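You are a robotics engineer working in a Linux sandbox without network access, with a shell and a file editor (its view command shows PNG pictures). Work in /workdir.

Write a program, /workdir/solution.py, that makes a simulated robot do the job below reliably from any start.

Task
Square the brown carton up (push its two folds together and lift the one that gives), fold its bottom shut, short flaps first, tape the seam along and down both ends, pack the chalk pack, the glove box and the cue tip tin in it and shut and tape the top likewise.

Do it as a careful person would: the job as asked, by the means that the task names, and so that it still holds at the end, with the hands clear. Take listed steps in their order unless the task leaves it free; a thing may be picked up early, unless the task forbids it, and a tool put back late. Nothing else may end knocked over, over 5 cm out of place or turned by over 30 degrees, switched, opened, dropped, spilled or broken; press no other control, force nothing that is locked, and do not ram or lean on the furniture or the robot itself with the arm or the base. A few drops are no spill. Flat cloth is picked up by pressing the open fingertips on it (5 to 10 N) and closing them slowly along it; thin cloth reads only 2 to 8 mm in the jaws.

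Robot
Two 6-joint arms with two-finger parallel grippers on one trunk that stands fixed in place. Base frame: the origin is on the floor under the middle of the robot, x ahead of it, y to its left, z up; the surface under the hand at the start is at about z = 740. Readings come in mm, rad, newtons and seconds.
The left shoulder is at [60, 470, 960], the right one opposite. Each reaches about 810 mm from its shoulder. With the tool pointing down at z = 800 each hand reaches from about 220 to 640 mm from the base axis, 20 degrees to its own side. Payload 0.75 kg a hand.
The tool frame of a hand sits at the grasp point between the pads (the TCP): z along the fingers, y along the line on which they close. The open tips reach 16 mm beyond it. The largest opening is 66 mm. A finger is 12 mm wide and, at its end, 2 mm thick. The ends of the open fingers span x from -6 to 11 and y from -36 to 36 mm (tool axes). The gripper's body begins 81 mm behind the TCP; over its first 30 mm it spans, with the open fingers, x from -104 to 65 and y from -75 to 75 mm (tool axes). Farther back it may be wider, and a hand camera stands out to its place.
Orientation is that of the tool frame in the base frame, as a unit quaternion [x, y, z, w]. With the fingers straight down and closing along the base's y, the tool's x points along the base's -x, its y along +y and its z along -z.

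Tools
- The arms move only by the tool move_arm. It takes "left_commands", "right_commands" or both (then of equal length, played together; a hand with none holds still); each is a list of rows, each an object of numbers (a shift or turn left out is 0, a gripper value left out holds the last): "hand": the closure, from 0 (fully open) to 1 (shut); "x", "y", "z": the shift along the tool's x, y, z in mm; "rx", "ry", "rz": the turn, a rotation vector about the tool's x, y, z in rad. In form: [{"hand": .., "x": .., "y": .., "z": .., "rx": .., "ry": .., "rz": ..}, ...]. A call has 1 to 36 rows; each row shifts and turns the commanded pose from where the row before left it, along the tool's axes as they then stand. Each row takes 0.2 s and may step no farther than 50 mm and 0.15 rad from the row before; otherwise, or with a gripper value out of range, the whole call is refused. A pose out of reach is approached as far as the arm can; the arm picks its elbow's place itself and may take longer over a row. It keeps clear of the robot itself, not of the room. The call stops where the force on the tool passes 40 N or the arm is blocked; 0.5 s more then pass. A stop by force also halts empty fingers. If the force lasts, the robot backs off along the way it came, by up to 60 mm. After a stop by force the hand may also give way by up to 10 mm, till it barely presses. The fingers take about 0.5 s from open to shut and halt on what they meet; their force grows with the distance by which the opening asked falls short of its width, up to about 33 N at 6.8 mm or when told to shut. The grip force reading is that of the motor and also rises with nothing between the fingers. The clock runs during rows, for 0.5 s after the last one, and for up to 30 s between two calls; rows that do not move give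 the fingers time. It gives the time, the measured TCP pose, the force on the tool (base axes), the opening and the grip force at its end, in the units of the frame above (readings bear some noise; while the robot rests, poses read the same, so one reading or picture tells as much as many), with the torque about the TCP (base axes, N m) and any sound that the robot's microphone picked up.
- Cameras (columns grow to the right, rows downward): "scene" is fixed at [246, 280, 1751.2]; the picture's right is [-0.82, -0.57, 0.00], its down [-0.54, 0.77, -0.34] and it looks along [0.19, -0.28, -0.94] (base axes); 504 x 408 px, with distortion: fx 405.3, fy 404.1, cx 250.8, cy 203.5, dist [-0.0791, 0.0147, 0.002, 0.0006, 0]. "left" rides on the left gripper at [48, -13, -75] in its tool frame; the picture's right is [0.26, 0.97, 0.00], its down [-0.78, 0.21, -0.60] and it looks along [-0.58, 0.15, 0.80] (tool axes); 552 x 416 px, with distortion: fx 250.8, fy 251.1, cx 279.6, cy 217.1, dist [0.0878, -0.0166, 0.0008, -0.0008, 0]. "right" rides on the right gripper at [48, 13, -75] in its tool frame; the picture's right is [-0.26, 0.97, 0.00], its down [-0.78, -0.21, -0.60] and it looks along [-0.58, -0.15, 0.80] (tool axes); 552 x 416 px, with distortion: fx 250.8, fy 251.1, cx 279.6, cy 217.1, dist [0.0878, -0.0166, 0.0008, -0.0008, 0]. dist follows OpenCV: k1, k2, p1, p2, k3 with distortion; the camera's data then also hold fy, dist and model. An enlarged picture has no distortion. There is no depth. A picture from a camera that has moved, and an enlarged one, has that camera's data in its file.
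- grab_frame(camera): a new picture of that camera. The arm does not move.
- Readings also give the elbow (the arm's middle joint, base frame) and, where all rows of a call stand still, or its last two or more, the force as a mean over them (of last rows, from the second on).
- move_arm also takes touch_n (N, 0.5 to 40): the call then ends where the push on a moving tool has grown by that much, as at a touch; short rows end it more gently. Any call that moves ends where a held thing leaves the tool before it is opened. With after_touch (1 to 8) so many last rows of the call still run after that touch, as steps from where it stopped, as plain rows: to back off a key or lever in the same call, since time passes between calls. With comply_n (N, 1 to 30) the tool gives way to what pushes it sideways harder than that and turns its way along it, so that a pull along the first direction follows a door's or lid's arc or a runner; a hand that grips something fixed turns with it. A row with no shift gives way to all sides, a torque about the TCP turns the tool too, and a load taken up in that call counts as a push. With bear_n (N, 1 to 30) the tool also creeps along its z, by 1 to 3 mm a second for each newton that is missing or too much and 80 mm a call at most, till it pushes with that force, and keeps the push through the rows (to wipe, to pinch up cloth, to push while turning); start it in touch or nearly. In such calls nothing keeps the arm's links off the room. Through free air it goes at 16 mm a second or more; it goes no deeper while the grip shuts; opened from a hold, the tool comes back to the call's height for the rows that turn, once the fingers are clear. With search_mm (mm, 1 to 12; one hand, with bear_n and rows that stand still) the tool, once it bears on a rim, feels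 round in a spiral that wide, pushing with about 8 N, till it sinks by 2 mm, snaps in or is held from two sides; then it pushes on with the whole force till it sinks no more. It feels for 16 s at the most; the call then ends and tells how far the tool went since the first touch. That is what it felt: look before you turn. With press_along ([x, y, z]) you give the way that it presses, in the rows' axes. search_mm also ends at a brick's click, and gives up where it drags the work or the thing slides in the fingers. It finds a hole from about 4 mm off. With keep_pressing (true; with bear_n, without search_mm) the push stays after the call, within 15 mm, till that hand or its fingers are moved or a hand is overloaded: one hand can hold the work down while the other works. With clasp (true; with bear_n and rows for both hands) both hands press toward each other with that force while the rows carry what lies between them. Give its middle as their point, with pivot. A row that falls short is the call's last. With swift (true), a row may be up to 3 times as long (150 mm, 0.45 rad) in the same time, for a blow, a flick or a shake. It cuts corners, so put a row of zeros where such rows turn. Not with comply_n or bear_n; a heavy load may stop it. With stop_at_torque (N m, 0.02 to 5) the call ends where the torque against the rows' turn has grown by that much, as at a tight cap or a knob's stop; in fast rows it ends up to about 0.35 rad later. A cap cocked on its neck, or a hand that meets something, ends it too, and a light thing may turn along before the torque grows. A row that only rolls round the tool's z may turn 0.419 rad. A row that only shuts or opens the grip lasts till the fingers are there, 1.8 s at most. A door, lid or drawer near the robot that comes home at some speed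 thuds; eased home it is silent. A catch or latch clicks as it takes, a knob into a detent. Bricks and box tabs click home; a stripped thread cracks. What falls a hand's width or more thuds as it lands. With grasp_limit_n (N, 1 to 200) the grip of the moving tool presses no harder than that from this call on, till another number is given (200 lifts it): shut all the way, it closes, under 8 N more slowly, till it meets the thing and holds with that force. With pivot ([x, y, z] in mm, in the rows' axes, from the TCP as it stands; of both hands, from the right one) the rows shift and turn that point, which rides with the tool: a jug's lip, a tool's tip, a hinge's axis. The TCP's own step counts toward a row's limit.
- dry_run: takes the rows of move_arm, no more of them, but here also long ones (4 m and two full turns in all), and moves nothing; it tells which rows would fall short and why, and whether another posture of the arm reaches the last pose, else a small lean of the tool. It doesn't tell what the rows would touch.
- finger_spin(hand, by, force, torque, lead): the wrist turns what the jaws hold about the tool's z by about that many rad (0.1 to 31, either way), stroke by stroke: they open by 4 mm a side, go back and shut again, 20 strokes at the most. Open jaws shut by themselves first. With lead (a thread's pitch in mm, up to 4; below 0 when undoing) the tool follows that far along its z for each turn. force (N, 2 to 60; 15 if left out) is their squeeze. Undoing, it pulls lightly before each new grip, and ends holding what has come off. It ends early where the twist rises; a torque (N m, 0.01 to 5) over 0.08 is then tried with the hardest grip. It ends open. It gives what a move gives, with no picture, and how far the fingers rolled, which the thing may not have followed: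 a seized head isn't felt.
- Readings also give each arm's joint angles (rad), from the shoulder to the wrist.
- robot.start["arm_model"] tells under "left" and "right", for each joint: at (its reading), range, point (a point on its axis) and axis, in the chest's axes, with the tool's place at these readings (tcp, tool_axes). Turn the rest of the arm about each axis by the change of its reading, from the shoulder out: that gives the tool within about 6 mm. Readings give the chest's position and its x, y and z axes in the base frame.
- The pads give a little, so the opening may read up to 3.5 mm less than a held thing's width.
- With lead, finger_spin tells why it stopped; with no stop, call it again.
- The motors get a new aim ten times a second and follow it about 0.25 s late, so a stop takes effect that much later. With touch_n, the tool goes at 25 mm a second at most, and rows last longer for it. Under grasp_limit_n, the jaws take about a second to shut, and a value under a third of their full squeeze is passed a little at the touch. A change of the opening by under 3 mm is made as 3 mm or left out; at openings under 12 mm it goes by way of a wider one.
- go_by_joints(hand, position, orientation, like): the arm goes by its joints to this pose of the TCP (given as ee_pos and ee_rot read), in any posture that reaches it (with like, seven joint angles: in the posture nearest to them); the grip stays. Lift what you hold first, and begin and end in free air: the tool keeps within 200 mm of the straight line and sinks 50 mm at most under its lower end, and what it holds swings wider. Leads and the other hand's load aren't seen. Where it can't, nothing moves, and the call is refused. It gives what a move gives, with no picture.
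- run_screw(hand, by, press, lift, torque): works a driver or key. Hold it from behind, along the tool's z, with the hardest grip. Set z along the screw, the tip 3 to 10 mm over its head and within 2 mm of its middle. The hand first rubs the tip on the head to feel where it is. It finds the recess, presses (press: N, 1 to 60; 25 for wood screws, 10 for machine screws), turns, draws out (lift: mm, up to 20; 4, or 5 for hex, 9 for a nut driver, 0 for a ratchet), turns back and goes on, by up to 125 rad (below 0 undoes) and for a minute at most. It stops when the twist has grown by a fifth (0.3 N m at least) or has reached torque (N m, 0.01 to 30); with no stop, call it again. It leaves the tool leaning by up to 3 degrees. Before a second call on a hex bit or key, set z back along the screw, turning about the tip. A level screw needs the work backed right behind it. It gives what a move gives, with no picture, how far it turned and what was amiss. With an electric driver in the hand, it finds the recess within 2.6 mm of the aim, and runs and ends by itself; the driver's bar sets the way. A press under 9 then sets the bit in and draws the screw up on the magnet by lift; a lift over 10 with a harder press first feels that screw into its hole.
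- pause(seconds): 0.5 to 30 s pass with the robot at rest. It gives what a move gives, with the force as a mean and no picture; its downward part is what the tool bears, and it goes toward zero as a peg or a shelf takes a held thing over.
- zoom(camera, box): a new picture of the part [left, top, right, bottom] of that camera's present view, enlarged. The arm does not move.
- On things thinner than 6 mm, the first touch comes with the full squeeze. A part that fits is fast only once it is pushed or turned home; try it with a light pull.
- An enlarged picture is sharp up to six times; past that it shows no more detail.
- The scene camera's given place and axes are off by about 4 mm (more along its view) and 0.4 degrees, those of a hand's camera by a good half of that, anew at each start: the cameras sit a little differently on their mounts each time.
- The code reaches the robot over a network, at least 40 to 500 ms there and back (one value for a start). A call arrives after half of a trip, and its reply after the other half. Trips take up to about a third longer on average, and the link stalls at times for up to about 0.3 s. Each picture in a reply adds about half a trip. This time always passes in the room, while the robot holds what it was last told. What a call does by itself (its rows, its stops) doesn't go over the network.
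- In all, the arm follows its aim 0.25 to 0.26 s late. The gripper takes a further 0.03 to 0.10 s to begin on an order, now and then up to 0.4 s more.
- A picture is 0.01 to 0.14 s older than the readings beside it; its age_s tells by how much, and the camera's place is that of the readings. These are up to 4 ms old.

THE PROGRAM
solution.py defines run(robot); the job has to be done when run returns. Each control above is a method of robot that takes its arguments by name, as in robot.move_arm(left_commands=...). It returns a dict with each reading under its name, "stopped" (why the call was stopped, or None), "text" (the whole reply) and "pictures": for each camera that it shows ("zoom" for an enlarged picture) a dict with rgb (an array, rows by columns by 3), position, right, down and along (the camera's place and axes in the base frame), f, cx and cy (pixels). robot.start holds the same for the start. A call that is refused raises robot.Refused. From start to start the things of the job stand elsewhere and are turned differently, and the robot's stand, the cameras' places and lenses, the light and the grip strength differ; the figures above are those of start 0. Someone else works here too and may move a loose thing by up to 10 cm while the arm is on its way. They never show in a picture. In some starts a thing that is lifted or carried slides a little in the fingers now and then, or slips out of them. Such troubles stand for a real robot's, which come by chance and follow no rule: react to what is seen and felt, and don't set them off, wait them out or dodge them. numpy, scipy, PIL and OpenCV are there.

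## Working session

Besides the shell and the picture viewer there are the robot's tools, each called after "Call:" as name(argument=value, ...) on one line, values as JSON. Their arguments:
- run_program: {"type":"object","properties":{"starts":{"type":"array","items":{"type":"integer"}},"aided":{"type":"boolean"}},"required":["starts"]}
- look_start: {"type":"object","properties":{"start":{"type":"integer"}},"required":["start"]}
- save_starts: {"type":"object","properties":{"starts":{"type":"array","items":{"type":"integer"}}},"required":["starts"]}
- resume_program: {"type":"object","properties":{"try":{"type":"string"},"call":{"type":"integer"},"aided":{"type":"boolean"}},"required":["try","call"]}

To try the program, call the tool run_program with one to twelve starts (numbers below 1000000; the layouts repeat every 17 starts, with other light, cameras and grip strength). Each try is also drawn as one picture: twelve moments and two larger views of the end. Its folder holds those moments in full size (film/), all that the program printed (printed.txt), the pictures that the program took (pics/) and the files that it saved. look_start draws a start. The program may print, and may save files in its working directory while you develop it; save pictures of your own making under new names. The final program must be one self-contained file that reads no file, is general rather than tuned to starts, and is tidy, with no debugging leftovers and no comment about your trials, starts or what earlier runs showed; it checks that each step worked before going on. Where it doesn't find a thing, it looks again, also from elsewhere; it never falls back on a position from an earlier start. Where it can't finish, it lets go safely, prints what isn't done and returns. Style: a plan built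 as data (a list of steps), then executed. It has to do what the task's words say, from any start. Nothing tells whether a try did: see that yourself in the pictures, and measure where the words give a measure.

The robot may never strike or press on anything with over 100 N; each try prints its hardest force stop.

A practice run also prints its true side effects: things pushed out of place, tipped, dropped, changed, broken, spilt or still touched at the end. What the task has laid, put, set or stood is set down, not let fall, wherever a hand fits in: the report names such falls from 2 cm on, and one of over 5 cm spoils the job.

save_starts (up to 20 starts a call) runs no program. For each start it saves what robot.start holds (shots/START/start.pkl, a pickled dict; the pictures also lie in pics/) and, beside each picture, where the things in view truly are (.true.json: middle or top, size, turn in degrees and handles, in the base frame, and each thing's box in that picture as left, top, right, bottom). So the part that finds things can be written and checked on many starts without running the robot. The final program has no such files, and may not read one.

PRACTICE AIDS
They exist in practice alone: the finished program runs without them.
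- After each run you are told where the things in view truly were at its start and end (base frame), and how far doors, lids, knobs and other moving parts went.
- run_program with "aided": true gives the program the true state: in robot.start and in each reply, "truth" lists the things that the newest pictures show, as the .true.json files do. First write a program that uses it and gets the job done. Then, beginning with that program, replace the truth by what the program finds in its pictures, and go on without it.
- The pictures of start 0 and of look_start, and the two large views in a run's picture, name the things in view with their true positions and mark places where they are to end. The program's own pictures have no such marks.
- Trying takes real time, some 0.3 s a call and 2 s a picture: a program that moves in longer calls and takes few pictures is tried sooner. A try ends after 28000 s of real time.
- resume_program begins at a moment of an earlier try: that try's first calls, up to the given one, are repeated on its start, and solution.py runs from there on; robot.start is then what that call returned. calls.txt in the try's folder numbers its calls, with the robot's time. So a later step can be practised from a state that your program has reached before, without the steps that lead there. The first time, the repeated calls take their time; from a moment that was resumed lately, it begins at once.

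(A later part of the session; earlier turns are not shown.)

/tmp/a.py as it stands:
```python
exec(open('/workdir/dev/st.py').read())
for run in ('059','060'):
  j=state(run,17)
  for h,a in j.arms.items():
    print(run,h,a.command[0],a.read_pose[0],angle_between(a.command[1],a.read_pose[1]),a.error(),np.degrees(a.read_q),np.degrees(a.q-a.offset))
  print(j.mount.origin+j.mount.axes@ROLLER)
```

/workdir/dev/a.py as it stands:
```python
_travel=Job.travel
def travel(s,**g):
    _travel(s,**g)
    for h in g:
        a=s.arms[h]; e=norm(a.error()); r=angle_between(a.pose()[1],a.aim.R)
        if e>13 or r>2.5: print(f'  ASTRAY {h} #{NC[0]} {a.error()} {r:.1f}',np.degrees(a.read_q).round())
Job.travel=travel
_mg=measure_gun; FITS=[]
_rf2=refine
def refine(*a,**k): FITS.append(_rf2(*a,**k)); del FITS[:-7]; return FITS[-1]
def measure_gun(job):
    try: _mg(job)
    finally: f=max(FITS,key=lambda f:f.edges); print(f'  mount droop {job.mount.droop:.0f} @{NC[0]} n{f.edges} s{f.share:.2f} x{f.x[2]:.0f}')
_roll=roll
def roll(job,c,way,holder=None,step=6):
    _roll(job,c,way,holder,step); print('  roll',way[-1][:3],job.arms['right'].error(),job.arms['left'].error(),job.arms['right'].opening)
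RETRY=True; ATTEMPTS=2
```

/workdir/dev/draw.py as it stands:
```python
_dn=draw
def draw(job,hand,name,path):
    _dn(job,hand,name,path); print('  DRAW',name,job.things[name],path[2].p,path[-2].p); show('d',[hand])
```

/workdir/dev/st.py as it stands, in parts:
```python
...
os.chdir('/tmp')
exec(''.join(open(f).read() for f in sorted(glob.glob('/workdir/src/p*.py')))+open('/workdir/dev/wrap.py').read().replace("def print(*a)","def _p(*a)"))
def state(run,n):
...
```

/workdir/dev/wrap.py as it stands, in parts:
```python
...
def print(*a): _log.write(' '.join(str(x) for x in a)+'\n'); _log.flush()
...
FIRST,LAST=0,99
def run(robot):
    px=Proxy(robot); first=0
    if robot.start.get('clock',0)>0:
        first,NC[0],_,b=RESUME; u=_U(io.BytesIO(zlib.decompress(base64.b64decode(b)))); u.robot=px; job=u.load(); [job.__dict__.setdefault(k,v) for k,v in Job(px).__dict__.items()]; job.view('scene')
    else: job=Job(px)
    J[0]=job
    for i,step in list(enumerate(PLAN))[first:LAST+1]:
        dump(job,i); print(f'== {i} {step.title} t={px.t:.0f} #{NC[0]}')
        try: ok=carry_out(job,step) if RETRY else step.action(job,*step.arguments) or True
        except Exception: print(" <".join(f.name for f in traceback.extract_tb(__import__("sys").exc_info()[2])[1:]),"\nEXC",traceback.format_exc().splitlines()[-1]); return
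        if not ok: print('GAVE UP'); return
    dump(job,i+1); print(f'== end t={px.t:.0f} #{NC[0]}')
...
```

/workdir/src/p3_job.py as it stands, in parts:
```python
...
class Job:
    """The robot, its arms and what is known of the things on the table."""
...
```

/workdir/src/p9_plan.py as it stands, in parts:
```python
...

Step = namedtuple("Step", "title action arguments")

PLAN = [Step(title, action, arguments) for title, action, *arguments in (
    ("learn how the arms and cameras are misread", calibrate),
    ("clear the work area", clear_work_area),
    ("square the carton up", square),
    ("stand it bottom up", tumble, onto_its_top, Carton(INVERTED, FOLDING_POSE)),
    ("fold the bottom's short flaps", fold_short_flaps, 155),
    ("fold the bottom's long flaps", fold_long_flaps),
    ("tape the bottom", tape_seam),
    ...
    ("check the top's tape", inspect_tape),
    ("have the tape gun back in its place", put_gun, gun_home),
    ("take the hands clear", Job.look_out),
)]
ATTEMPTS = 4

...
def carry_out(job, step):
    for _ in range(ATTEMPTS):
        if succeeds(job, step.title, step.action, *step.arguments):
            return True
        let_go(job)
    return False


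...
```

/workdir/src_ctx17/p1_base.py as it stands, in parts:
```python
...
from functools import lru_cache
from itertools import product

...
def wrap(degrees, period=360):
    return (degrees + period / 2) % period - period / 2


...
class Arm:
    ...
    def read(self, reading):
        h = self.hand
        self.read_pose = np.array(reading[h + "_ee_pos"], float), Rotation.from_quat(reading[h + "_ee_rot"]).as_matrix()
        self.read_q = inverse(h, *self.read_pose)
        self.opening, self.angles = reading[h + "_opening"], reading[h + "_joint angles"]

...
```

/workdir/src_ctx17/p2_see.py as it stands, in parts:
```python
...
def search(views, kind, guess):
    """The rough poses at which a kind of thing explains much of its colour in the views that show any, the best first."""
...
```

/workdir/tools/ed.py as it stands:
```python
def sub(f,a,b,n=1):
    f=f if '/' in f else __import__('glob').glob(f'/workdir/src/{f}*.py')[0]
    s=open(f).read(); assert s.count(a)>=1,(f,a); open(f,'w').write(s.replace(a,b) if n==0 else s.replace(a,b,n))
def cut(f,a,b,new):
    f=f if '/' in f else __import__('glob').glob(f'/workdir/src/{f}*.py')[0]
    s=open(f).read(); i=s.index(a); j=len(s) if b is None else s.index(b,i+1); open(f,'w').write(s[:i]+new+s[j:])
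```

Call:
resume_program(try="111_start102", call=254, aided=true)

```text
start 102: the program ran to its end; ended at 537 s after 37 calls; force stops 0; side effects: none; picture: runs/112_start102/film.png
truly, at the start (base frame, mm): brown carton middle [453.0, -30.0, 742.0], turned -91.0 degrees; chalk pack middle [568.0, 332.0, 753.0], turned 122.0 degrees; brown carton inside top [408.0, -29.0, 818.0], turned -91.0 degrees; glove box middle [475.0, 191.0, 756.0], turned 31.0 degrees; cue tip tin middle [331.0, 147.0, 752.0], turned -173.0 degrees; brown carton back bottom flap middle [361.0, -178.0, 751.0], turned to 0.0 degrees (shut 90.0, open 0.0); brown carton front bottom flap middle [364.0, -28.0, 742.0], turned to 0.0 degrees (shut 90.0, open 0.0); brown carton left bottom flap middle [369.0, 7.0, 748.0], turned to 0.0 degrees (shut 90.0, open 0.0); brown carton back wall middle [450.0, -180.0, 751.0], turned to 178.0 degrees (shut 90.0, open 0.0); brown carton left wall middle [454.0, 5.0, 748.0], turned to 2.0 degrees (shut 90.0, open 0.0); brown carton back top flap middle [539.0, -182.0, 751.0], turned to 0.0 degrees (shut 90.0, open 0.0); brown carton front top flap middle [542.0, -32.0, 742.0], turned to 0.0 degrees (shut 90.0, open 0.0); brown carton left top flap middle [539.0, 3.0, 748.0], turned to 0.0 degrees (shut 90.0, open 0.0); leaflet middle [754.0, -109.0, 873.0], turned -95.0 degrees
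truly, at the end (base frame, mm): brown carton middle [352.0, -206.0, 866.0], turned -2.0 degrees; chalk pack middle [568.0, 332.0, 753.0], turned 122.0 degrees; brown carton inside top [355.0, -129.0, 911.0], turned -2.0 degrees; glove box middle [463.0, 234.0, 756.0], turned 0.0 degrees; cue tip tin middle [342.0, 221.0, 752.0], turned 175.0 degrees; brown carton back bottom flap middle [363.0, -91.0, 917.0], turned to 90.3 degrees (shut 90.0, open 0.0); brown carton right bottom flap middle [432.0, -130.0, 913.0], turned to 90.0 degrees (shut 90.0, open 0.0); brown carton front bottom flap middle [354.0, -168.0, 917.0], turned to 90.3 degrees (shut 90.0, open 0.0); brown carton back wall middle [365.0, -52.0, 866.0], turned to 92.6 degrees (shut 90.0, open 0.0); brown carton left bottom flap middle [285.0, -128.0, 913.0], turned to 90.2 degrees (shut 90.0, open 0.0); red tape gun middle [447.0, -504.0, 769.0], turned 13.0 degrees; brown carton right wall middle [470.0, -133.0, 866.0], turned to 87.4 degrees (shut 90.0, open 0.0); brown carton left wall middle [247.0, -125.0, 866.0], turned to 87.4 degrees (shut 90.0, open 0.0); brown carton back top flap middle [365.0, -53.0, 778.0], turned to 1.0 degrees (shut 90.0, open 0.0); brown carton right top flap middle [470.0, -133.0, 782.0], turned to -0.0 degrees (shut 90.0, open 0.0); brown carton front top flap middle [352.0, -205.0, 778.0], turned to 1.7 degrees (shut 90.0, open 0.0)
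truly, parts that move: brown carton back bottom flap turns from 90 (shut) to 0 (open) degrees: 0 at the start, -0.1 to 90.3 on the way, 90.3 at the end; brown carton front bottom flap turns from 90 (shut) to 0 (open) degrees: 0 at the start, -1.8 to 90.3 on the way, 90.3 at the end; brown carton left bottom flap turns from 90 (shut) to 0 (open) degrees: 0 at the start, 0 to 149.8 on the way, 90.2 at the end; brown carton back wall turns from 90 (shut) to 0 (open) degrees: 178 at the start, 45 to 178 on the way, 92.6 at the end; brown carton left wall turns from 90 (shut) to 0 (open) degrees: 2 at the start, 2 to 135 on the way, 87.4 at the end; brown carton back top flap turns from 90 (shut) to 0 (open) degrees: 0 at the start, -1.2 to 3.8 on the way, 1 at the end; brown carton front top flap turns from 90 (shut) to 0 (open) degrees: 0 at the start, -0.8 to 3.9 on the way, 1.7 at the end; brown carton left top flap turns from 90 (shut) to 0 (open) degrees: 0 at the start, 0 to 0 on the way, -0 at the end
```

```bash
cd /workdir; d=runs/$(ls runs | tail -1); echo $d; cut -c1-200 $d/log.txt | head -50
```

```text
runs/112_start102
== 7 lay the tape gun down t=460 #255
  tape gun #259 [ 334.3 -522.3  -24.8] m1426 err [ 2.3 -0.3  1.2] 
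  tape gun #262 [ 334.4 -522.3  -24.9] m1400 err [ 2.4 -0.3  1.1] 
  DRAW tape gun [ 334.4 -522.3  -24.9] [ 370.9 -529.3  794.5] [ 450.  -490.   794.5]
  d t=480 r aim[ 450.  -490.   874.5] err[-0.3  1.7 -0.9] re0.5 F[-0.4  0.  -3.1] op0.0
  tape gun #270 [ 415.2 -486.   -17.2] m2099 err [3.2 1.  0.8] 
  tape gun #273 [ 412.2 -484.8  -17.1] m2059 err [0.2 2.2 0.9] 
  tape gun #291 [ 448.2 -501.2   13.9] m2436 err [1.2 2.8 0.9] 
== end t=536 #291
```

```bash
cd /workdir; python3 - <<'EOF'
exec(open('/workdir/tools/ed.py').read())
cut('p9','def run(robot):',None,'''def run(robot):
    job = Job(robot)
    undone = list(dropwhile(lambda step: carry_out(job, step), PLAN))
    undone += [step for step in CLOSING if not carry_out(job, step)]
    print("Not done: " + "; ".join(step.title for step in undone) if undone else "The carton is packed and taped.")
''')
sub('p9','''Step = namedtuple("Step", "title action arguments")

PLAN = [Step(title, action, arguments) for title, action, *arguments in (
''','''Step = namedtuple("Step", "title action arguments")


def steps(*lines):
    return [Step(title, action, arguments) for title, action, *arguments in lines]


PLAN = steps(
''')
sub('p9','''    ("have the tape gun back in its place", put_gun, gun_home),
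    ("take the hands clear", Job.look_out),
)]
''',''')
CLOSING = steps(
    ("have the tape gun back in its place", put_gun, gun_home),
    ("take the hands clear", Job.look_out),
)
''')
sub('p1','from itertools import product','from itertools import dropwhile, product')
sub('/workdir/dev/wrap.py','enumerate(PLAN))','enumerate(PLAN+CLOSING))')
EOF
grep -n "steps\b" src/*.py | head; tools/mk.sh dev/a.py dev/draw.py dev/tilt.py "ATTEMPTS=3"
```

```text
src/p2_see.py:291:        steps = np.array([row[:, 2:] - row[:, :-2] for row in rows])
src/p2_see.py:292:        steady = np.linalg.norm(steps.mean(0), axis=2) - 1.5 * np.linalg.norm(steps.std(0), axis=2)
src/p2_see.py:352:def climb(views, build, colour, x, steps, halvings):
src/p2_see.py:354:    x, steps = np.array(x, float), np.array(steps, float)
src/p2_see.py:359:            for move in np.diag(steps)[steps > 0]:
src/p2_see.py:367:        steps /= 2
src/p2_see.py:415:    steps = np.array([kind.size[1] / 4, kind.size[1] / 4, 16 * bool(kind.period)])
src/p2_see.py:416:    peaks, poses = sorted((climb(showing, build, kind.colour, s, steps, 3) for s in starts), key=lambda peak: -peak[1]), []
src/p2_see.py:419:            x, _ = climb(showing, build, kind.colour, x, steps / 4, 3)
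src/p3_job.py:105:        steps = step if isinstance(step, tuple) else (step,)
```

Call:
run_program(starts=[104,105,108,110,103,109,111,107,114,115], aided=true)

```text
start 104: the program ran to its end; ended at 821 s after 481 calls; force stops 0; side effects: none; picture: runs/113_start104/film.png
truly, at the start (base frame, mm): brown carton middle [438.0, -87.0, 742.0], turned -85.0 degrees; chalk pack middle [570.0, 246.0, 753.0], turned 94.0 degrees; brown carton inside top [394.0, -91.0, 818.0], turned -85.0 degrees; glove box middle [458.0, 222.0, 756.0], turned 12.0 degrees; cue tip tin middle [424.0, 88.0, 752.0], turned 31.0 degrees; brown carton front bottom flap middle [350.0, -95.0, 742.0], turned to 0.0 degrees (shut 90.0, open 0.0); brown carton left bottom flap middle [351.0, -60.0, 748.0], turned to 0.0 degrees (shut 90.0, open 0.0); brown carton back bottom flap middle [363.0, -245.0, 751.0], turned to 0.0 degrees (shut 90.0, open 0.0); brown carton left wall middle [435.0, -52.0, 748.0], turned to 2.0 degrees (shut 90.0, open 0.0); brown carton back wall middle [452.0, -237.0, 751.0], turned to 178.0 degrees (shut 90.0, open 0.0); brown carton right bottom flap middle [370.0, -279.0, 744.0], turned to -0.0 degrees (shut 90.0, open 0.0); brown carton right wall middle [455.0, -272.0, 744.0], turned to 2.0 degrees (shut 90.0, open 0.0); brown carton left top flap middle [520.0, -45.0, 748.0], turned to 0.0 degrees (shut 90.0, open 0.0); brown carton front top flap middle [527.0, -79.0, 742.0], turned to 0.0 degrees (shut 90.0, open 0.0); brown carton back top flap middle [540.0, -229.0, 751.0], turned to 0.0 degrees (shut 90.0, open 0.0); brown carton right top flap middle [539.0, -264.0, 744.0], turned to -0.0 degrees (shut 90.0, open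 0.0)
truly, at the end (base frame, mm): brown carton middle [384.0, -193.0, 792.0], turned -175.0 degrees; brown carton front top flap middle [381.0, -155.0, 843.0], turned to 90.2 degrees (shut 90.0, open 0.0); brown carton right top flap middle [300.0, -123.0, 839.0], turned to 90.1 degrees (shut 90.0, open 0.0); brown carton back top flap middle [367.0, -79.0, 843.0], turned to 90.3 degrees (shut 90.0, open 0.0); brown carton left top flap middle [447.0, -112.0, 839.0], turned to 90.3 degrees (shut 90.0, open 0.0); brown carton right wall middle [263.0, -128.0, 792.0], turned to 87.4 degrees (shut 90.0, open 0.0); brown carton back wall middle [363.0, -41.0, 792.0], turned to 92.6 degrees (shut 90.0, open 0.0); brown carton front bottom flap middle [381.0, -155.0, 742.0], turned to 90.0 degrees (shut 90.0, open 0.0); brown carton left wall middle [485.0, -106.0, 792.0], turned to 87.4 degrees (shut 90.0, open 0.0)
truly, parts that move: brown carton front bottom flap turns from 90 (shut) to 0 (open) degrees: 0 at the start, -1.7 to 90.3 on the way, 90 at the end; brown carton left bottom flap turns from 90 (shut) to 0 (open) degrees: 0 at the start, 0 to 150.2 on the way, 89.7 at the end; brown carton back bottom flap turns from 90 (shut) to 0 (open) degrees: 0 at the start, 0 to 90.3 on the way, 90 at the end; brown carton left wall turns from 90 (shut) to 0 (open) degrees: 2 at the start, 2 to 135 on the way, 87.4 at the end; brown carton back wall turns from 90 (shut) to 0 (open) degrees: 178 at the start, 45 to 178 on the way, 92.6 at the end; brown carton right bottom flap turns from 90 (shut) to 0 (open) degrees: -0 at the start, -0 to 150.3 on the way, 89.7 at the end; brown carton right wall turns from 90 (shut) to 0 (open) degrees: 2 at the start, 2 to 135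 on the way, 87.4 at the end; brown carton left top flap turns from 90 (shut) to 0 (open) degrees: 0 at the start, 0 to 151.1 on the way, 90.3 at the end

start 105: the program ran to its end; ended at 890 s after 499 calls; force stops 0; side effects: none; picture: runs/113_start105/film.png
truly, at the start (base frame, mm): brown carton middle [405.0, -55.0, 742.0], turned -90.0 degrees; chalk pack middle [589.0, 180.0, 753.0], turned 60.0 degrees; brown carton inside top [360.0, -55.0, 818.0], turned -90.0 degrees; glove box middle [482.0, 286.0, 756.0], turned -53.0 degrees; cue tip tin middle [297.0, 103.0, 752.0], turned 47.0 degrees; brown carton left bottom flap middle [320.0, -20.0, 748.0], turned to 0.0 degrees (shut 90.0, open 0.0); brown carton front bottom flap middle [316.0, -55.0, 742.0], turned to 0.0 degrees (shut 90.0, open 0.0); brown carton back bottom flap middle [316.0, -205.0, 751.0], turned to 0.0 degrees (shut 90.0, open 0.0); brown carton left wall middle [405.0, -20.0, 748.0], turned to 2.0 degrees (shut 90.0, open 0.0); brown carton back wall middle [405.0, -205.0, 751.0], turned to 178.0 degrees (shut 90.0, open 0.0); brown carton left top flap middle [490.0, -20.0, 748.0], turned to 0.0 degrees (shut 90.0, open 0.0); brown carton front top flap middle [494.0, -55.0, 742.0], turned to 0.0 degrees (shut 90.0, open 0.0); brown carton back top flap middle [494.0, -205.0, 751.0], turned to 0.0 degrees (shut 90.0, open 0.0)
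truly, at the end (base frame, mm): brown carton middle [362.0, -44.0, 792.0], turned 5.0 degrees; brown carton back top flap middle [378.0, -158.0, 843.0], turned to 90.2 degrees (shut 90.0, open 0.0); brown carton left top flap middle [298.0, -125.0, 839.0], turned to 90.0 degrees (shut 90.0, open 0.0); brown carton front top flap middle [365.0, -82.0, 843.0], turned to 90.3 degrees (shut 90.0, open 0.0); brown carton back wall middle [381.0, -196.0, 792.0], turned to 92.6 degrees (shut 90.0, open 0.0); brown carton right top flap middle [445.0, -116.0, 839.0], turned to 90.2 degrees (shut 90.0, open 0.0); brown carton left wall middle [260.0, -129.0, 792.0], turned to 87.4 degrees (shut 90.0, open 0.0); brown carton right wall middle [483.0, -111.0, 792.0], turned to 87.4 degrees (shut 90.0, open 0.0)
truly, parts that move: brown carton left bottom flap turns from 90 (shut) to 0 (open) degrees: 0 at the start, 0 to 150.3 on the way, 89.7 at the end; brown carton front bottom flap turns from 90 (shut) to 0 (open) degrees: 0 at the start, -1.3 to 90.3 on the way, 90 at the end; brown carton back bottom flap turns from 90 (shut) to 0 (open) degrees: 0 at the start, 0 to 90.3 on the way, 90 at the end; brown carton left wall turns from 90 (shut) to 0 (open) degrees: 2 at the start, 2 to 134.7 on the way, 87.4 at the end; brown carton back wall turns from 90 (shut) to 0 (open) degrees: 178 at the start, 45.3 to 178 on the way, 92.6 at the end; brown carton left top flap turns from 90 (shut) to 0 (open) degrees: 0 at the start, 0 to 150.6 on the way, 90 at the end; brown carton front top flap turns from 90 (shut) to 0 (open) degrees: 0 at the start, -47.5 to 90.3 on the way, 90.3 at the end; brown carton back top flap turns from 90 (shut) to 0 (open) degrees: 0 at the start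, -49.6 to 90.3 on the way, 90.2 at the end

start 108: the program ran to its end; ended at 1350 s after 657 calls; force stops 0; side effects: none; picture: runs/113_start108/film.png
truly, at the start (base frame, mm): brown carton middle [455.0, -55.0, 742.0], turned -90.0 degrees; chalk pack middle [668.0, 146.0, 753.0], turned 9.0 degrees; brown carton inside top [410.0, -55.0, 818.0], turned -90.0 degrees; glove box middle [440.0, 253.0, 756.0], turned 138.0 degrees; cue tip tin middle [547.0, 111.0, 752.0], turned -84.0 degrees; brown carton back bottom flap middle [366.0, -205.0, 751.0], turned to 0.0 degrees (shut 90.0, open 0.0); brown carton front bottom flap middle [366.0, -55.0, 742.0], turned to 0.0 degrees (shut 90.0, open 0.0); brown carton back wall middle [455.0, -205.0, 751.0], turned to 178.0 degrees (shut 90.0, open 0.0); brown carton left bottom flap middle [370.0, -20.0, 748.0], turned to 0.0 degrees (shut 90.0, open 0.0); brown carton left wall middle [455.0, -20.0, 748.0], turned to 2.0 degrees (shut 90.0, open 0.0); brown carton back top flap middle [544.0, -205.0, 751.0], turned to 0.0 degrees (shut 90.0, open 0.0); brown carton front top flap middle [544.0, -55.0, 742.0], turned to 0.0 degrees (shut 90.0, open 0.0); brown carton left top flap middle [540.0, -20.0, 748.0], turned to 0.0 degrees (shut 90.0, open 0.0); red tape gun middle [484.0, -463.0, 769.0], turned 5.0 degrees
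truly, at the end (base frame, mm): brown carton middle [373.0, -35.0, 792.0], turned 5.0 degrees; brown carton back top flap middle [389.0, -150.0, 843.0], turned to 90.3 degrees (shut 90.0, open 0.0); brown carton left top flap middle [309.0, -117.0, 839.0], turned to 90.0 degrees (shut 90.0, open 0.0); brown carton front top flap middle [376.0, -73.0, 843.0], turned to 90.3 degrees (shut 90.0, open 0.0); brown carton back wall middle [393.0, -188.0, 792.0], turned to 92.3 degrees (shut 90.0, open 0.0); brown carton right top flap middle [456.0, -106.0, 839.0], turned to 90.1 degrees (shut 90.0, open 0.0); brown carton left wall middle [271.0, -122.0, 792.0], turned to 87.7 degrees (shut 90.0, open 0.0); brown carton right wall middle [494.0, -101.0, 792.0], turned to 87.7 degrees (shut 90.0, open 0.0)
truly, parts that move: brown carton back bottom flap turns from 90 (shut) to 0 (open) degrees: 0 at the start, 0 to 90.3 on the way, 90 at the end; brown carton front bottom flap turns from 90 (shut) to 0 (open) degrees: 0 at the start, -1.6 to 90.3 on the way, 90 at the end; brown carton back wall turns from 90 (shut) to 0 (open) degrees: 178 at the start, 45.1 to 178 on the way, 92.3 at the end; brown carton left bottom flap turns from 90 (shut) to 0 (open) degrees: 0 at the start, 0 to 149.6 on the way, 89.7 at the end; brown carton left wall turns from 90 (shut) to 0 (open) degrees: 2 at the start, 2 to 134.9 on the way, 87.7 at the end; brown carton back top flap turns from 90 (shut) to 0 (open) degrees: 0 at the start, -48.9 to 90.3 on the way, 90.3 at the end; brown carton front top flap turns from 90 (shut) to 0 (open) degrees: 0 at the start, -48 to 90.3 on the way, 90.3 at the end; brown carton left top flap turns from 90 (shut) to 0 (open) degrees: 0 at the start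, 0 to 150.3 on the way, 90 at the end

start 110: the program ran to its end; ended at 877 s after 502 calls; force stops 0; side effects: none; picture: runs/113_start110/film.png
truly, at the start (base frame, mm): brown carton middle [455.0, -55.0, 742.0], turned -90.0 degrees; chalk pack middle [616.0, 193.0, 753.0], turned -109.0 degrees; brown carton inside top [410.0, -55.0, 818.0], turned -90.0 degrees; glove box middle [497.0, 154.0, 756.0], turned -129.0 degrees; cue tip tin middle [409.0, 254.0, 752.0], turned 49.0 degrees; brown carton front bottom flap middle [366.0, -55.0, 742.0], turned to 0.0 degrees (shut 90.0, open 0.0); brown carton left bottom flap middle [370.0, -20.0, 748.0], turned to 0.0 degrees (shut 90.0, open 0.0); brown carton back bottom flap middle [366.0, -205.0, 751.0], turned to 0.0 degrees (shut 90.0, open 0.0); brown carton left wall middle [455.0, -20.0, 748.0], turned to 2.0 degrees (shut 90.0, open 0.0); brown carton back wall middle [455.0, -205.0, 751.0], turned to 178.0 degrees (shut 90.0, open 0.0); brown carton right bottom flap middle [370.0, -240.0, 744.0], turned to -0.0 degrees (shut 90.0, open 0.0); brown carton right wall middle [455.0, -240.0, 744.0], turned to 2.0 degrees (shut 90.0, open 0.0); brown carton left top flap middle [540.0, -20.0, 748.0], turned to 0.0 degrees (shut 90.0, open 0.0); brown carton front top flap middle [544.0, -55.0, 742.0], turned to 0.0 degrees (shut 90.0, open 0.0); brown carton back top flap middle [544.0, -205.0, 751.0], turned to 0.0 degrees (shut 90.0, open 0.0)
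truly, at the end (base frame, mm): brown carton middle [360.0, -45.0, 792.0], turned 6.0 degrees; brown carton back top flap middle [379.0, -159.0, 843.0], turned to 90.2 degrees (shut 90.0, open 0.0); brown carton left top flap middle [298.0, -127.0, 839.0], turned to 90.0 degrees (shut 90.0, open 0.0); brown carton front top flap middle [364.0, -83.0, 843.0], turned to 90.3 degrees (shut 90.0, open 0.0); brown carton back wall middle [383.0, -197.0, 792.0], turned to 92.4 degrees (shut 90.0, open 0.0); brown carton right top flap middle [445.0, -114.0, 839.0], turned to 90.1 degrees (shut 90.0, open 0.0); brown carton left wall middle [260.0, -133.0, 792.0], turned to 87.6 degrees (shut 90.0, open 0.0); brown carton back bottom flap middle [379.0, -159.0, 742.0], turned to 90.0 degrees (shut 90.0, open 0.0); brown carton right wall middle [483.0, -109.0, 792.0], turned to 87.6 degrees (shut 90.0, open 0.0)
truly, parts that move: brown carton front bottom flap turns from 90 (shut) to 0 (open) degrees: 0 at the start, -1.8 to 90.3 on the way, 90 at the end; brown carton left bottom flap turns from 90 (shut) to 0 (open) degrees: 0 at the start, 0 to 149.7 on the way, 89.7 at the end; brown carton back bottom flap turns from 90 (shut) to 0 (open) degrees: 0 at the start, 0 to 90.3 on the way, 90 at the end; brown carton left wall turns from 90 (shut) to 0 (open) degrees: 2 at the start, 2 to 135 on the way, 87.6 at the end; brown carton back wall turns from 90 (shut) to 0 (open) degrees: 178 at the start, 45 to 178 on the way, 92.4 at the end; brown carton right bottom flap turns from 90 (shut) to 0 (open) degrees: -0 at the start, -0 to 150.1 on the way, 89.7 at the end; brown carton right wall turns from 90 (shut) to 0 (open) degrees: 2 at the start, 2 to 135 on the way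, 87.6 at the end; brown carton left top flap turns from 90 (shut) to 0 (open) degrees: 0 at the start, 0 to 150.3 on the way, 90 at the end

start 103: the program ran to its end; ended at 982 s after 447 calls; force stops 0; side effects: none; picture: runs/113_start103/film.png
truly, at the start (base frame, mm): brown carton middle [384.0, -36.0, 742.0], turned -93.0 degrees; chalk pack middle [556.0, 270.0, 753.0], turned -160.0 degrees; brown carton inside top [340.0, -34.0, 818.0], turned -93.0 degrees; glove box middle [427.0, 231.0, 756.0], turned -108.0 degrees; cue tip tin middle [412.0, 334.0, 752.0], turned -95.0 degrees; brown carton left wall middle [386.0, -1.0, 748.0], turned to 2.0 degrees (shut 90.0, open 0.0); brown carton front bottom flap middle [296.0, -32.0, 742.0], turned to 0.0 degrees (shut 90.0, open 0.0); brown carton left bottom flap middle [301.0, 3.0, 748.0], turned to 0.0 degrees (shut 90.0, open 0.0); brown carton back wall middle [378.0, -186.0, 751.0], turned to 178.0 degrees (shut 90.0, open 0.0); brown carton back bottom flap middle [289.0, -182.0, 751.0], turned to 0.0 degrees (shut 90.0, open 0.0); brown carton left top flap middle [471.0, -5.0, 748.0], turned to 0.0 degrees (shut 90.0, open 0.0); brown carton front top flap middle [473.0, -40.0, 742.0], turned to 0.0 degrees (shut 90.0, open 0.0); brown carton back top flap middle [467.0, -190.0, 751.0], turned to 0.0 degrees (shut 90.0, open 0.0)
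truly, at the end (base frame, mm): brown carton middle [368.0, -37.0, 792.0], turned 4.0 degrees; brown carton back top flap middle [384.0, -152.0, 843.0], turned to 90.2 degrees (shut 90.0, open 0.0); brown carton left top flap middle [304.0, -118.0, 839.0], turned to 90.0 degrees (shut 90.0, open 0.0); brown carton front top flap middle [371.0, -75.0, 843.0], turned to 90.3 degrees (shut 90.0, open 0.0); brown carton back wall middle [387.0, -190.0, 792.0], turned to 92.6 degrees (shut 90.0, open 0.0); brown carton right top flap middle [451.0, -109.0, 839.0], turned to 90.1 degrees (shut 90.0, open 0.0); brown carton left wall middle [266.0, -123.0, 792.0], turned to 87.4 degrees (shut 90.0, open 0.0); brown carton right wall middle [489.0, -105.0, 792.0], turned to 87.4 degrees (shut 90.0, open 0.0)
truly, parts that move: brown carton left wall turns from 90 (shut) to 0 (open) degrees: 2 at the start, 2 to 135 on the way, 87.4 at the end; brown carton front bottom flap turns from 90 (shut) to 0 (open) degrees: 0 at the start, -1.8 to 90.3 on the way, 90 at the end; brown carton left bottom flap turns from 90 (shut) to 0 (open) degrees: 0 at the start, 0 to 150.4 on the way, 89.7 at the end; brown carton back wall turns from 90 (shut) to 0 (open) degrees: 178 at the start, 45 to 178 on the way, 92.6 at the end; brown carton back bottom flap turns from 90 (shut) to 0 (open) degrees: 0 at the start, 0 to 90.3 on the way, 90 at the end; brown carton left top flap turns from 90 (shut) to 0 (open) degrees: 0 at the start, 0 to 150.6 on the way, 90 at the end; brown carton front top flap turns from 90 (shut) to 0 (open) degrees: 0 at the start, -47.8 to 90.3 on the way, 90.3 at the end; brown carton back top flap turns from 90 (shut) to 0 (open) degrees: 0 at the start, -48.3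 to 90.3 on the way, 90.2 at the end

start 109: the program ran to its end; ended at 909 s after 483 calls; force stops 0; side effects: none; picture: runs/113_start109/film.png
truly, at the start (base frame, mm): brown carton middle [344.0, -6.0, 742.0], turned -88.0 degrees; chalk pack middle [432.0, 296.0, 753.0], turned -161.0 degrees; brown carton inside top [300.0, -8.0, 818.0], turned -88.0 degrees; glove box middle [658.0, 180.0, 756.0], turned 106.0 degrees; cue tip tin middle [549.0, -10.0, 752.0], turned -177.0 degrees; brown carton back wall middle [350.0, -156.0, 751.0], turned to 178.0 degrees (shut 90.0, open 0.0); brown carton back bottom flap middle [261.0, -159.0, 751.0], turned to 0.0 degrees (shut 90.0, open 0.0); brown carton back top flap middle [439.0, -152.0, 751.0], turned to 0.0 degrees (shut 90.0, open 0.0); brown carton left wall middle [343.0, 29.0, 748.0], turned to 2.0 degrees (shut 90.0, open 0.0); brown carton front bottom flap middle [256.0, -9.0, 742.0], turned to 0.0 degrees (shut 90.0, open 0.0); brown carton front top flap middle [433.0, -3.0, 742.0], turned to 0.0 degrees (shut 90.0, open 0.0); brown carton left bottom flap middle [258.0, 26.0, 748.0], turned to 0.0 degrees (shut 90.0, open 0.0); brown carton left top flap middle [428.0, 32.0, 748.0], turned to 0.0 degrees (shut 90.0, open 0.0); red tape gun middle [437.0, -422.0, 769.0], turned 0.0 degrees; leaflet middle [770.0, -133.0, 873.0], turned -80.0 degrees
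truly, at the end (base frame, mm): brown carton middle [370.0, -39.0, 792.0], turned 6.0 degrees; brown carton back top flap middle [389.0, -153.0, 843.0], turned to 90.2 degrees (shut 90.0, open 0.0); brown carton left top flap middle [308.0, -121.0, 839.0], turned to 90.0 degrees (shut 90.0, open 0.0); brown carton front top flap middle [374.0, -77.0, 843.0], turned to 90.3 degrees (shut 90.0, open 0.0); brown carton back wall middle [393.0, -191.0, 792.0], turned to 92.6 degrees (shut 90.0, open 0.0); brown carton right top flap middle [455.0, -109.0, 839.0], turned to 90.2 degrees (shut 90.0, open 0.0); brown carton left wall middle [270.0, -127.0, 792.0], turned to 87.4 degrees (shut 90.0, open 0.0); brown carton right wall middle [493.0, -103.0, 792.0], turned to 87.4 degrees (shut 90.0, open 0.0)
truly, parts that move: brown carton back wall turns from 90 (shut) to 0 (open) degrees: 178 at the start, 45 to 178 on the way, 92.6 at the end; brown carton back bottom flap turns from 90 (shut) to 0 (open) degrees: 0 at the start, 0 to 90.3 on the way, 90 at the end; brown carton back top flap turns from 90 (shut) to 0 (open) degrees: 0 at the start, -50.5 to 90.3 on the way, 90.2 at the end; brown carton left wall turns from 90 (shut) to 0 (open) degrees: 2 at the start, 2 to 135 on the way, 87.4 at the end; brown carton front bottom flap turns from 90 (shut) to 0 (open) degrees: 0 at the start, -1.4 to 90.3 on the way, 90 at the end; brown carton front top flap turns from 90 (shut) to 0 (open) degrees: 0 at the start, -48.6 to 90.3 on the way, 90.3 at the end; brown carton left bottom flap turns from 90 (shut) to 0 (open) degrees: 0 at the start, 0 to 149.9 on the way, 89.7 at the end; brown carton left top flap turns from 90 (shut) to 0 (open) degrees: 0 at the start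, 0 to 150.8 on the way, 90 at the end

start 111: the program ran to its end; ended at 1012 s after 592 calls; force stops 0; side effects: none; picture: runs/113_start111/film.png
truly, at the start (base frame, mm): brown carton middle [419.0, -29.0, 742.0], turned -76.0 degrees; chalk pack middle [553.0, 288.0, 753.0], turned -11.0 degrees; brown carton inside top [376.0, -40.0, 818.0], turned -76.0 degrees; glove box middle [359.0, 341.0, 756.0], turned 113.0 degrees; cue tip tin middle [397.0, 142.0, 752.0], turned -5.0 degrees; brown carton left bottom flap middle [328.0, -16.0, 748.0], turned to 0.0 degrees (shut 90.0, open 0.0); brown carton front bottom flap middle [333.0, -51.0, 742.0], turned to 0.0 degrees (shut 90.0, open 0.0); brown carton left wall middle [410.0, 5.0, 748.0], turned to 2.0 degrees (shut 90.0, open 0.0); brown carton left top flap middle [493.0, 26.0, 748.0], turned to 0.0 degrees (shut 90.0, open 0.0); brown carton back bottom flap middle [370.0, -196.0, 751.0], turned to 0.0 degrees (shut 90.0, open 0.0); brown carton front top flap middle [505.0, -7.0, 742.0], turned to 0.0 degrees (shut 90.0, open 0.0); brown carton back wall middle [456.0, -174.0, 751.0], turned to 178.0 degrees (shut 90.0, open 0.0); brown carton right bottom flap middle [382.0, -229.0, 744.0], turned to -0.0 degrees (shut 90.0, open 0.0); brown carton right wall middle [465.0, -209.0, 744.0], turned to 2.0 degrees (shut 90.0, open 0.0); brown carton back top flap middle [542.0, -153.0, 751.0], turned to 0.0 degrees (shut 90.0, open 0.0)
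truly, at the end (base frame, mm): brown carton middle [362.0, -40.0, 792.0], turned 6.0 degrees; brown carton back top flap middle [380.0, -154.0, 843.0], turned to 90.1 degrees (shut 90.0, open 0.0); brown carton left top flap middle [300.0, -122.0, 839.0], turned to 90.0 degrees (shut 90.0, open 0.0); brown carton front top flap middle [366.0, -78.0, 843.0], turned to 90.3 degrees (shut 90.0, open 0.0); brown carton right top flap middle [447.0, -110.0, 839.0], turned to 90.2 degrees (shut 90.0, open 0.0); brown carton back wall middle [384.0, -192.0, 792.0], turned to 92.6 degrees (shut 90.0, open 0.0); brown carton left wall middle [262.0, -127.0, 792.0], turned to 87.4 degrees (shut 90.0, open 0.0); brown carton right wall middle [484.0, -105.0, 792.0], turned to 87.4 degrees (shut 90.0, open 0.0); brown carton back bottom flap middle [380.0, -154.0, 742.0], turned to 90.0 degrees (shut 90.0, open 0.0)
truly, parts that move: brown carton left bottom flap turns from 90 (shut) to 0 (open) degrees: 0 at the start, 0 to 150 on the way, 89.7 at the end; brown carton front bottom flap turns from 90 (shut) to 0 (open) degrees: 0 at the start, -1.8 to 90.3 on the way, 90 at the end; brown carton left wall turns from 90 (shut) to 0 (open) degrees: 2 at the start, 2 to 135 on the way, 87.4 at the end; brown carton left top flap turns from 90 (shut) to 0 (open) degrees: 0 at the start, 0 to 151 on the way, 90 at the end; brown carton back bottom flap turns from 90 (shut) to 0 (open) degrees: 0 at the start, 0 to 90.3 on the way, 90 at the end; brown carton front top flap turns from 90 (shut) to 0 (open) degrees: 0 at the start, -46.8 to 90.3 on the way, 90.3 at the end; brown carton back wall turns from 90 (shut) to 0 (open) degrees: 178 at the start, 45 to 178 on the way,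 92.6 at the end; brown carton right bottom flap turns from 90 (shut) to 0 (open) degrees: -0 at the start, -0 to 150 on the way, 89.7 at the end

start 107: the program ran to its end; ended at 953 s after 486 calls; force stops 0; side effects: none; picture: runs/113_start107/film.png
truly, at the start (base frame, mm): brown carton middle [424.0, -86.0, 742.0], turned -88.0 degrees; chalk pack middle [672.0, 221.0, 753.0], turned -28.0 degrees; brown carton inside top [380.0, -88.0, 818.0], turned -88.0 degrees; glove box middle [469.0, 90.0, 756.0], turned 34.0 degrees; cue tip tin middle [347.0, 236.0, 752.0], turned -24.0 degrees; brown carton back wall middle [431.0, -236.0, 751.0], turned to 178.0 degrees (shut 90.0, open 0.0); brown carton back bottom flap middle [342.0, -240.0, 751.0], turned to 0.0 degrees (shut 90.0, open 0.0); brown carton front bottom flap middle [335.0, -90.0, 742.0], turned to 0.0 degrees (shut 90.0, open 0.0); brown carton left wall middle [423.0, -51.0, 748.0], turned to 2.0 degrees (shut 90.0, open 0.0); brown carton left bottom flap middle [338.0, -55.0, 748.0], turned to 0.0 degrees (shut 90.0, open 0.0); brown carton back top flap middle [519.0, -232.0, 751.0], turned to 0.0 degrees (shut 90.0, open 0.0); brown carton front top flap middle [513.0, -83.0, 742.0], turned to 0.0 degrees (shut 90.0, open 0.0); brown carton left top flap middle [508.0, -48.0, 748.0], turned to 0.0 degrees (shut 90.0, open 0.0); leaflet middle [726.0, -97.0, 873.0], turned -93.0 degrees; red tape gun middle [501.0, -470.0, 769.0], turned 25.0 degrees
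truly, at the end (base frame, mm): brown carton middle [397.0, -193.0, 792.0], turned -173.0 degrees; brown carton front top flap middle [393.0, -155.0, 843.0], turned to 90.3 degrees (shut 90.0, open 0.0); brown carton right top flap middle [312.0, -124.0, 839.0], turned to 90.0 degrees (shut 90.0, open 0.0); brown carton back top flap middle [378.0, -79.0, 843.0], turned to 90.3 degrees (shut 90.0, open 0.0); brown carton left top flap middle [459.0, -110.0, 839.0], turned to 90.0 degrees (shut 90.0, open 0.0); brown carton right wall middle [274.0, -130.0, 792.0], turned to 87.5 degrees (shut 90.0, open 0.0); brown carton back wall middle [373.0, -41.0, 792.0], turned to 92.5 degrees (shut 90.0, open 0.0); brown carton left wall middle [497.0, -104.0, 792.0], turned to 87.5 degrees (shut 90.0, open 0.0)
truly, parts that move: brown carton back wall turns from 90 (shut) to 0 (open) degrees: 178 at the start, 45 to 178 on the way, 92.5 at the end; brown carton back bottom flap turns from 90 (shut) to 0 (open) degrees: 0 at the start, -1.4 to 90.3 on the way, 90 at the end; brown carton front bottom flap turns from 90 (shut) to 0 (open) degrees: 0 at the start, -2.5 to 90.3 on the way, 90 at the end; brown carton left wall turns from 90 (shut) to 0 (open) degrees: 2 at the start, 2 to 135 on the way, 87.5 at the end; brown carton left bottom flap turns from 90 (shut) to 0 (open) degrees: 0 at the start, 0 to 149.5 on the way, 89.7 at the end; brown carton back top flap turns from 90 (shut) to 0 (open) degrees: 0 at the start, -47.6 to 90.3 on the way, 90.3 at the end; brown carton front top flap turns from 90 (shut) to 0 (open) degrees: 0 at the start, -56.9 to 90.3 on the way, 90.3 at the end; brown carton left top flap turns from 90 (shut) to 0 (open) degrees: 0 at the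 start, 0 to 150.7 on the way, 90 at the end

start 114: the program ran to its end; ended at 913 s after 463 calls; force stops 0; side effects: none; picture: runs/113_start114/film.png
truly, at the start (base frame, mm): brown carton middle [465.0, -129.0, 742.0], turned -101.0 degrees; chalk pack middle [553.0, 269.0, 753.0], turned -41.0 degrees; brown carton inside top [422.0, -120.0, 818.0], turned -101.0 degrees; glove box middle [413.0, 80.0, 756.0], turned -8.0 degrees; cue tip tin middle [390.0, 193.0, 752.0], turned -8.0 degrees; brown carton left bottom flap middle [389.0, -78.0, 748.0], turned to 0.0 degrees (shut 90.0, open 0.0); brown carton front bottom flap middle [378.0, -112.0, 742.0], turned to 0.0 degrees (shut 90.0, open 0.0); brown carton back bottom flap middle [349.0, -259.0, 751.0], turned to 0.0 degrees (shut 90.0, open 0.0); brown carton left wall middle [472.0, -95.0, 748.0], turned to 2.0 degrees (shut 90.0, open 0.0); brown carton back wall middle [436.0, -276.0, 751.0], turned to 178.0 degrees (shut 90.0, open 0.0); brown carton left top flap middle [555.0, -111.0, 748.0], turned to 0.0 degrees (shut 90.0, open 0.0); brown carton front top flap middle [552.0, -147.0, 742.0], turned to 0.0 degrees (shut 90.0, open 0.0); brown carton back top flap middle [523.0, -294.0, 751.0], turned to 0.0 degrees (shut 90.0, open 0.0)
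truly, at the end (base frame, mm): brown carton middle [363.0, -38.0, 792.0], turned 5.0 degrees; brown carton back top flap middle [379.0, -153.0, 843.0], turned to 90.1 degrees (shut 90.0, open 0.0); brown carton left top flap middle [299.0, -120.0, 839.0], turned to 90.0 degrees (shut 90.0, open 0.0); brown carton front top flap middle [366.0, -76.0, 843.0], turned to 90.3 degrees (shut 90.0, open 0.0); brown carton back wall middle [382.0, -191.0, 792.0], turned to 92.6 degrees (shut 90.0, open 0.0); brown carton right top flap middle [446.0, -110.0, 839.0], turned to 90.2 degrees (shut 90.0, open 0.0); brown carton left wall middle [261.0, -125.0, 792.0], turned to 87.4 degrees (shut 90.0, open 0.0); brown carton right wall middle [484.0, -105.0, 792.0], turned to 87.4 degrees (shut 90.0, open 0.0)
truly, parts that move: brown carton left bottom flap turns from 90 (shut) to 0 (open) degrees: 0 at the start, 0 to 150.1 on the way, 89.7 at the end; brown carton front bottom flap turns from 90 (shut) to 0 (open) degrees: 0 at the start, -1.7 to 90.3 on the way, 90 at the end; brown carton back bottom flap turns from 90 (shut) to 0 (open) degrees: 0 at the start, -0.2 to 90.3 on the way, 90 at the end; brown carton left wall turns from 90 (shut) to 0 (open) degrees: 2 at the start, 2 to 135 on the way, 87.4 at the end; brown carton back wall turns from 90 (shut) to 0 (open) degrees: 178 at the start, 45 to 178 on the way, 92.6 at the end; brown carton left top flap turns from 90 (shut) to 0 (open) degrees: 0 at the start, -0.8 to 151.1 on the way, 90 at the end; brown carton front top flap turns from 90 (shut) to 0 (open) degrees: 0 at the start, -49.6 to 90.3 on the way, 90.3 at the end; brown carton back top flap turns from 90 (shut) to 0 (open) degrees: 0 at the start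, -46.2 to 90.3 on the way, 90.1 at the end

start 115: the program ran to its end; ended at 836 s after 490 calls; force stops 0; side effects: none; picture: runs/113_start115/film.png
truly, at the start (base frame, mm): brown carton middle [455.0, -55.0, 742.0], turned -90.0 degrees; chalk pack middle [620.0, 269.0, 753.0], turned -163.0 degrees; brown carton inside top [410.0, -55.0, 818.0], turned -90.0 degrees; glove box middle [552.0, 107.0, 756.0], turned 0.0 degrees; cue tip tin middle [470.0, 214.0, 752.0], turned 68.0 degrees; brown carton back bottom flap middle [366.0, -205.0, 751.0], turned to 0.0 degrees (shut 90.0, open 0.0); brown carton front bottom flap middle [366.0, -55.0, 742.0], turned to 0.0 degrees (shut 90.0, open 0.0); brown carton right bottom flap middle [370.0, -240.0, 744.0], turned to -0.0 degrees (shut 90.0, open 0.0); brown carton left bottom flap middle [370.0, -20.0, 748.0], turned to 0.0 degrees (shut 90.0, open 0.0); brown carton back wall middle [455.0, -205.0, 751.0], turned to 178.0 degrees (shut 90.0, open 0.0); brown carton right wall middle [455.0, -240.0, 744.0], turned to 2.0 degrees (shut 90.0, open 0.0); brown carton left wall middle [455.0, -20.0, 748.0], turned to 2.0 degrees (shut 90.0, open 0.0); brown carton back top flap middle [544.0, -205.0, 751.0], turned to 0.0 degrees (shut 90.0, open 0.0); brown carton right top flap middle [540.0, -240.0, 744.0], turned to -0.0 degrees (shut 90.0, open 0.0); brown carton front top flap middle [544.0, -55.0, 742.0], turned to 0.0 degrees (shut 90.0, open 0.0); brown carton left top flap middle [540.0, -20.0, 748.0], turned to 0.0 degrees (shut 90.0, open 0.0)
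truly, at the end (base frame, mm): brown carton middle [369.0, -37.0, 792.0], turned 6.0 degrees; brown carton back top flap middle [387.0, -151.0, 843.0], turned to 90.3 degrees (shut 90.0, open 0.0); brown carton left top flap middle [307.0, -119.0, 839.0], turned to 90.2 degrees (shut 90.0, open 0.0); brown carton front top flap middle [373.0, -75.0, 843.0], turned to 90.3 degrees (shut 90.0, open 0.0); brown carton back wall middle [392.0, -189.0, 792.0], turned to 92.4 degrees (shut 90.0, open 0.0); brown carton right top flap middle [454.0, -107.0, 839.0], turned to 90.0 degrees (shut 90.0, open 0.0); brown carton left wall middle [269.0, -125.0, 792.0], turned to 87.6 degrees (shut 90.0, open 0.0); brown carton back bottom flap middle [387.0, -151.0, 742.0], turned to 90.0 degrees (shut 90.0, open 0.0); brown carton right wall middle [492.0, -101.0, 792.0], turned to 87.6 degrees (shut 90.0, open 0.0)
truly, parts that move: brown carton back bottom flap turns from 90 (shut) to 0 (open) degrees: 0 at the start, -1.5 to 90.3 on the way, 90 at the end; brown carton front bottom flap turns from 90 (shut) to 0 (open) degrees: 0 at the start, -1.9 to 90.3 on the way, 90 at the end; brown carton right bottom flap turns from 90 (shut) to 0 (open) degrees: -0 at the start, -0 to 150 on the way, 89.7 at the end; brown carton left bottom flap turns from 90 (shut) to 0 (open) degrees: 0 at the start, 0 to 150.3 on the way, 89.7 at the end; brown carton back wall turns from 90 (shut) to 0 (open) degrees: 178 at the start, 45 to 178 on the way, 92.4 at the end; brown carton right wall turns from 90 (shut) to 0 (open) degrees: 2 at the start, 2 to 135 on the way, 87.6 at the end; brown carton left wall turns from 90 (shut) to 0 (open) degrees: 2 at the start, 2 to 135 on the way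, 87.6 at the end; brown carton back top flap turns from 90 (shut) to 0 (open) degrees: 0 at the start, -49.7 to 90.3 on the way, 90.3 at the end
```

```bash
cd /workdir; cat > tools/g.py <<'EOF'
import sys,glob,re,numpy as np
for d in sorted(glob.glob(f'/workdir/runs/{sys.argv[1]}_*')):
    print(d.split('/')[-1]); line=''
    for l in open(d+'/log.txt'):
        if 'mount droop' in l:
            if line: print(line)
            line=' droop '+l.split()[2]
        elif l.startswith('  G '):
            m=re.search(r'G (\S+) .*true tilt (\S+) axis (\S+) lean (\S+) roller \[(.*?)\] handle_y (\S+)',l); r=[float(v) for v in m[5].split()]
            line+=f" | {m[1]}: t{m[2]} a{m[3]} y{r[1]:.0f} h{m[6]}"
        elif re.search('Setback|GAVE|EXC|== end',l):
            if line: print(line); line=''
            print('  ',l.strip()[:150])
    if line: print(line)
EOF
n=$(ls runs | tail -1 | cut -d_ -f1); python3 tools/g.py $n
```

```text
113_start103
 droop 72 | far: t0 a0 y-11 h-10 | 65: t0 a-1 y-8 h-5 | mid: t1 a-2 y-4 h-4 | -70: t0 a-1 y-5 h-4 | -126: t0 a-1 y0 h2
 droop 75 | far: t1 a1 y-3 h-8 | 65: t0 a0 y-1 h-1 | mid: t0 a0 y-1 h-0 | -70: t1 a-1 y0 h-2 | -126: t0 a1 y2 h-1
   == end t=982 #447
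113_start104
 droop 65 | far: t0 a0 y-11 h-11 | 65: t0 a-1 y-3 h-1 | mid: t0 a-1 y-2 h1 | -70: t1 a-1 y2 h1 | -126: t0 a1 y6 h2
 droop 64 | far: t1 a3 y-4 h-10 | 65: t-3 a-1 y-7 h7 | mid: t-2 a-1 y-4 h6 | -70: t-1 a-1 y-1 h5 | -126: t-1 a1 y4 h5
   == end t=821 #481
113_start105
 droop 70 | far: t1 a-3 y-10 h-13 | 65: t0 a-1 y-9 h-6 | mid: t0 a-1 y-7 h-5 | -70: t0 a-1 y-4 h-2 | -126: t-1 a2 y1 h-1
 droop 64 | far: t3 a-1 y-1 h-15 | 65: t-1 a-0 y-5 h-0 | mid: t-1 a-1 y-5 h-1 | -70: t0 a-1 y-2 h-1 | -126: t0 a2 y6 h1
   == end t=890 #499
113_start107
 droop 71 | far: t1 a-1 y-10 h-14 | 65: t0 a-1 y-12 h-11 | mid: t0 a0 y-10 h-9 | -70: t0 a0 y-11 h-11 | -126: t0 a-2 y-1 h5
 droop 69 | far: t2 a3 y-7 h-17 | 65: t0 a-1 y-7 h-6 | mid: t0 a0 y-6 h-6 | -70: t1 a-1 y-6 h-8 | -126: t0 a2 y-2 h-6
   == end t=953 #486
113_start108
 droop 63
   Setback while trying to tape the bottom: a move was stopped: stopped in row 5 (right hand): the held thing left the tool; the commanded pose is now th
   Setback while trying to lay the tape gun down: the tape gun lies out of reach
   Setback while trying to lay the tape gun down: the tape gun lies out of reach
   Setback while trying to tape the bottom: the right arm cannot reach [ 834. -219.  946.]
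 droop 65 | far: t0 a-2 y-15 h-14 | 65: t-1 a-2 y-11 h-4 | mid: t0 a-2 y-6 h-1 | -70: t0 a-2 y-5 h-1 | -126: t-1 a-0 y-3 h1
 droop 63 | far: t3 a0 y2 h-13 | 65: t0 a-1 y1 h3 | mid: t0 a0 y2 h2 | -70: t0 a1 y4 h2 | -126: t0 a2 y7 h0
   == end t=1350 #657
113_start109
 droop 77 | far: t0 a-2 y-9 h-8 | 65: t0 a-2 y-7 h-3 | mid: t0 a-2 y-6 h-1 | -70: t0 a-2 y-5 h-0 | -126: t-1 a-2 y-1 h8
 droop 72 | far: t1 a-0 y-3 h-7 | 65: t-1 a-3 y-5 h3 | mid: t-1 a-2 y-4 h4 | -70: t0 a-2 y-1 h5 | -126: t-1 a-0 y0 h4
   == end t=909 #483
113_start110
 droop 64 | far: t1 a-2 y-12 h-15 | 65: t0 a-1 y-9 h-7 | mid: t0 a-1 y-10 h-7 | -70: t0 a-1 y-11 h-10 | -126: t-1 a1 y-2 h-1
 droop 63 | far: t3 a-0 y1 h-13 | 65: t0 a0 y4 h4 | mid: t0 a0 y2 h2 | -70: t0 a0 y0 h-0 | -126: t-1 a2 y4 h1
   == end t=877 #502
113_start111
   Setback while trying to learn how the arms and cameras are misread: the carton was moved during the survey
 droop 76 | far: t0 a0 y-11 h-11 | 65: t-1 a-0 y-11 h-7 | mid: t0 a-1 y-8 h-5 | -70: t0 a-1 y-8 h-5 | -126: t-1 a-0 y-9 h-6
 droop 71 | far: t1 a2 y-4 h-9 | 65: t-2 a-2 y-7 h4 | mid: t-1 a-3 y-4 h4 | -70: t-1 a-2 y-2 h5 | -126: t-1 a-0 y-0 h5
   == end t=1012 #592
113_start114
 droop 73 | far: t0 a-1 y-6 h-6 | 65: t0 a-1 y-2 h-1 | mid: t0 a-1 y-2 h-0 | -70: t0 a0 y-2 h-1 | -126: t-1 a-0 y5 h9
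 droop 73 | far: t1 a0 y-2 h-8 | 65: t-1 a-1 y-6 h-0 | mid: t-1 a0 y-5 h-1 | -70: t0 a-1 y-4 h-2 | -126: t-1 a2 y-1 h-3
   == end t=912 #463
113_start115
 droop 69 | far: t1 a-3 y-10 h-15 | 65: t0 a0 y-10 h-9 | mid: t0 a0 y-6 h-6 | -70: t0 a0 y-4 h-4 | -126: t0 a1 y0 h-3
 droop 64 | far: t2 a2 y-4 h-13 | 65: t-1 a1 y-3 h0 | mid: t0 a0 y0 h-1 | -70: t0 a0 y-2 h-2 | -126: t1 a1 y7 h-1
   == end t=836 #490
```

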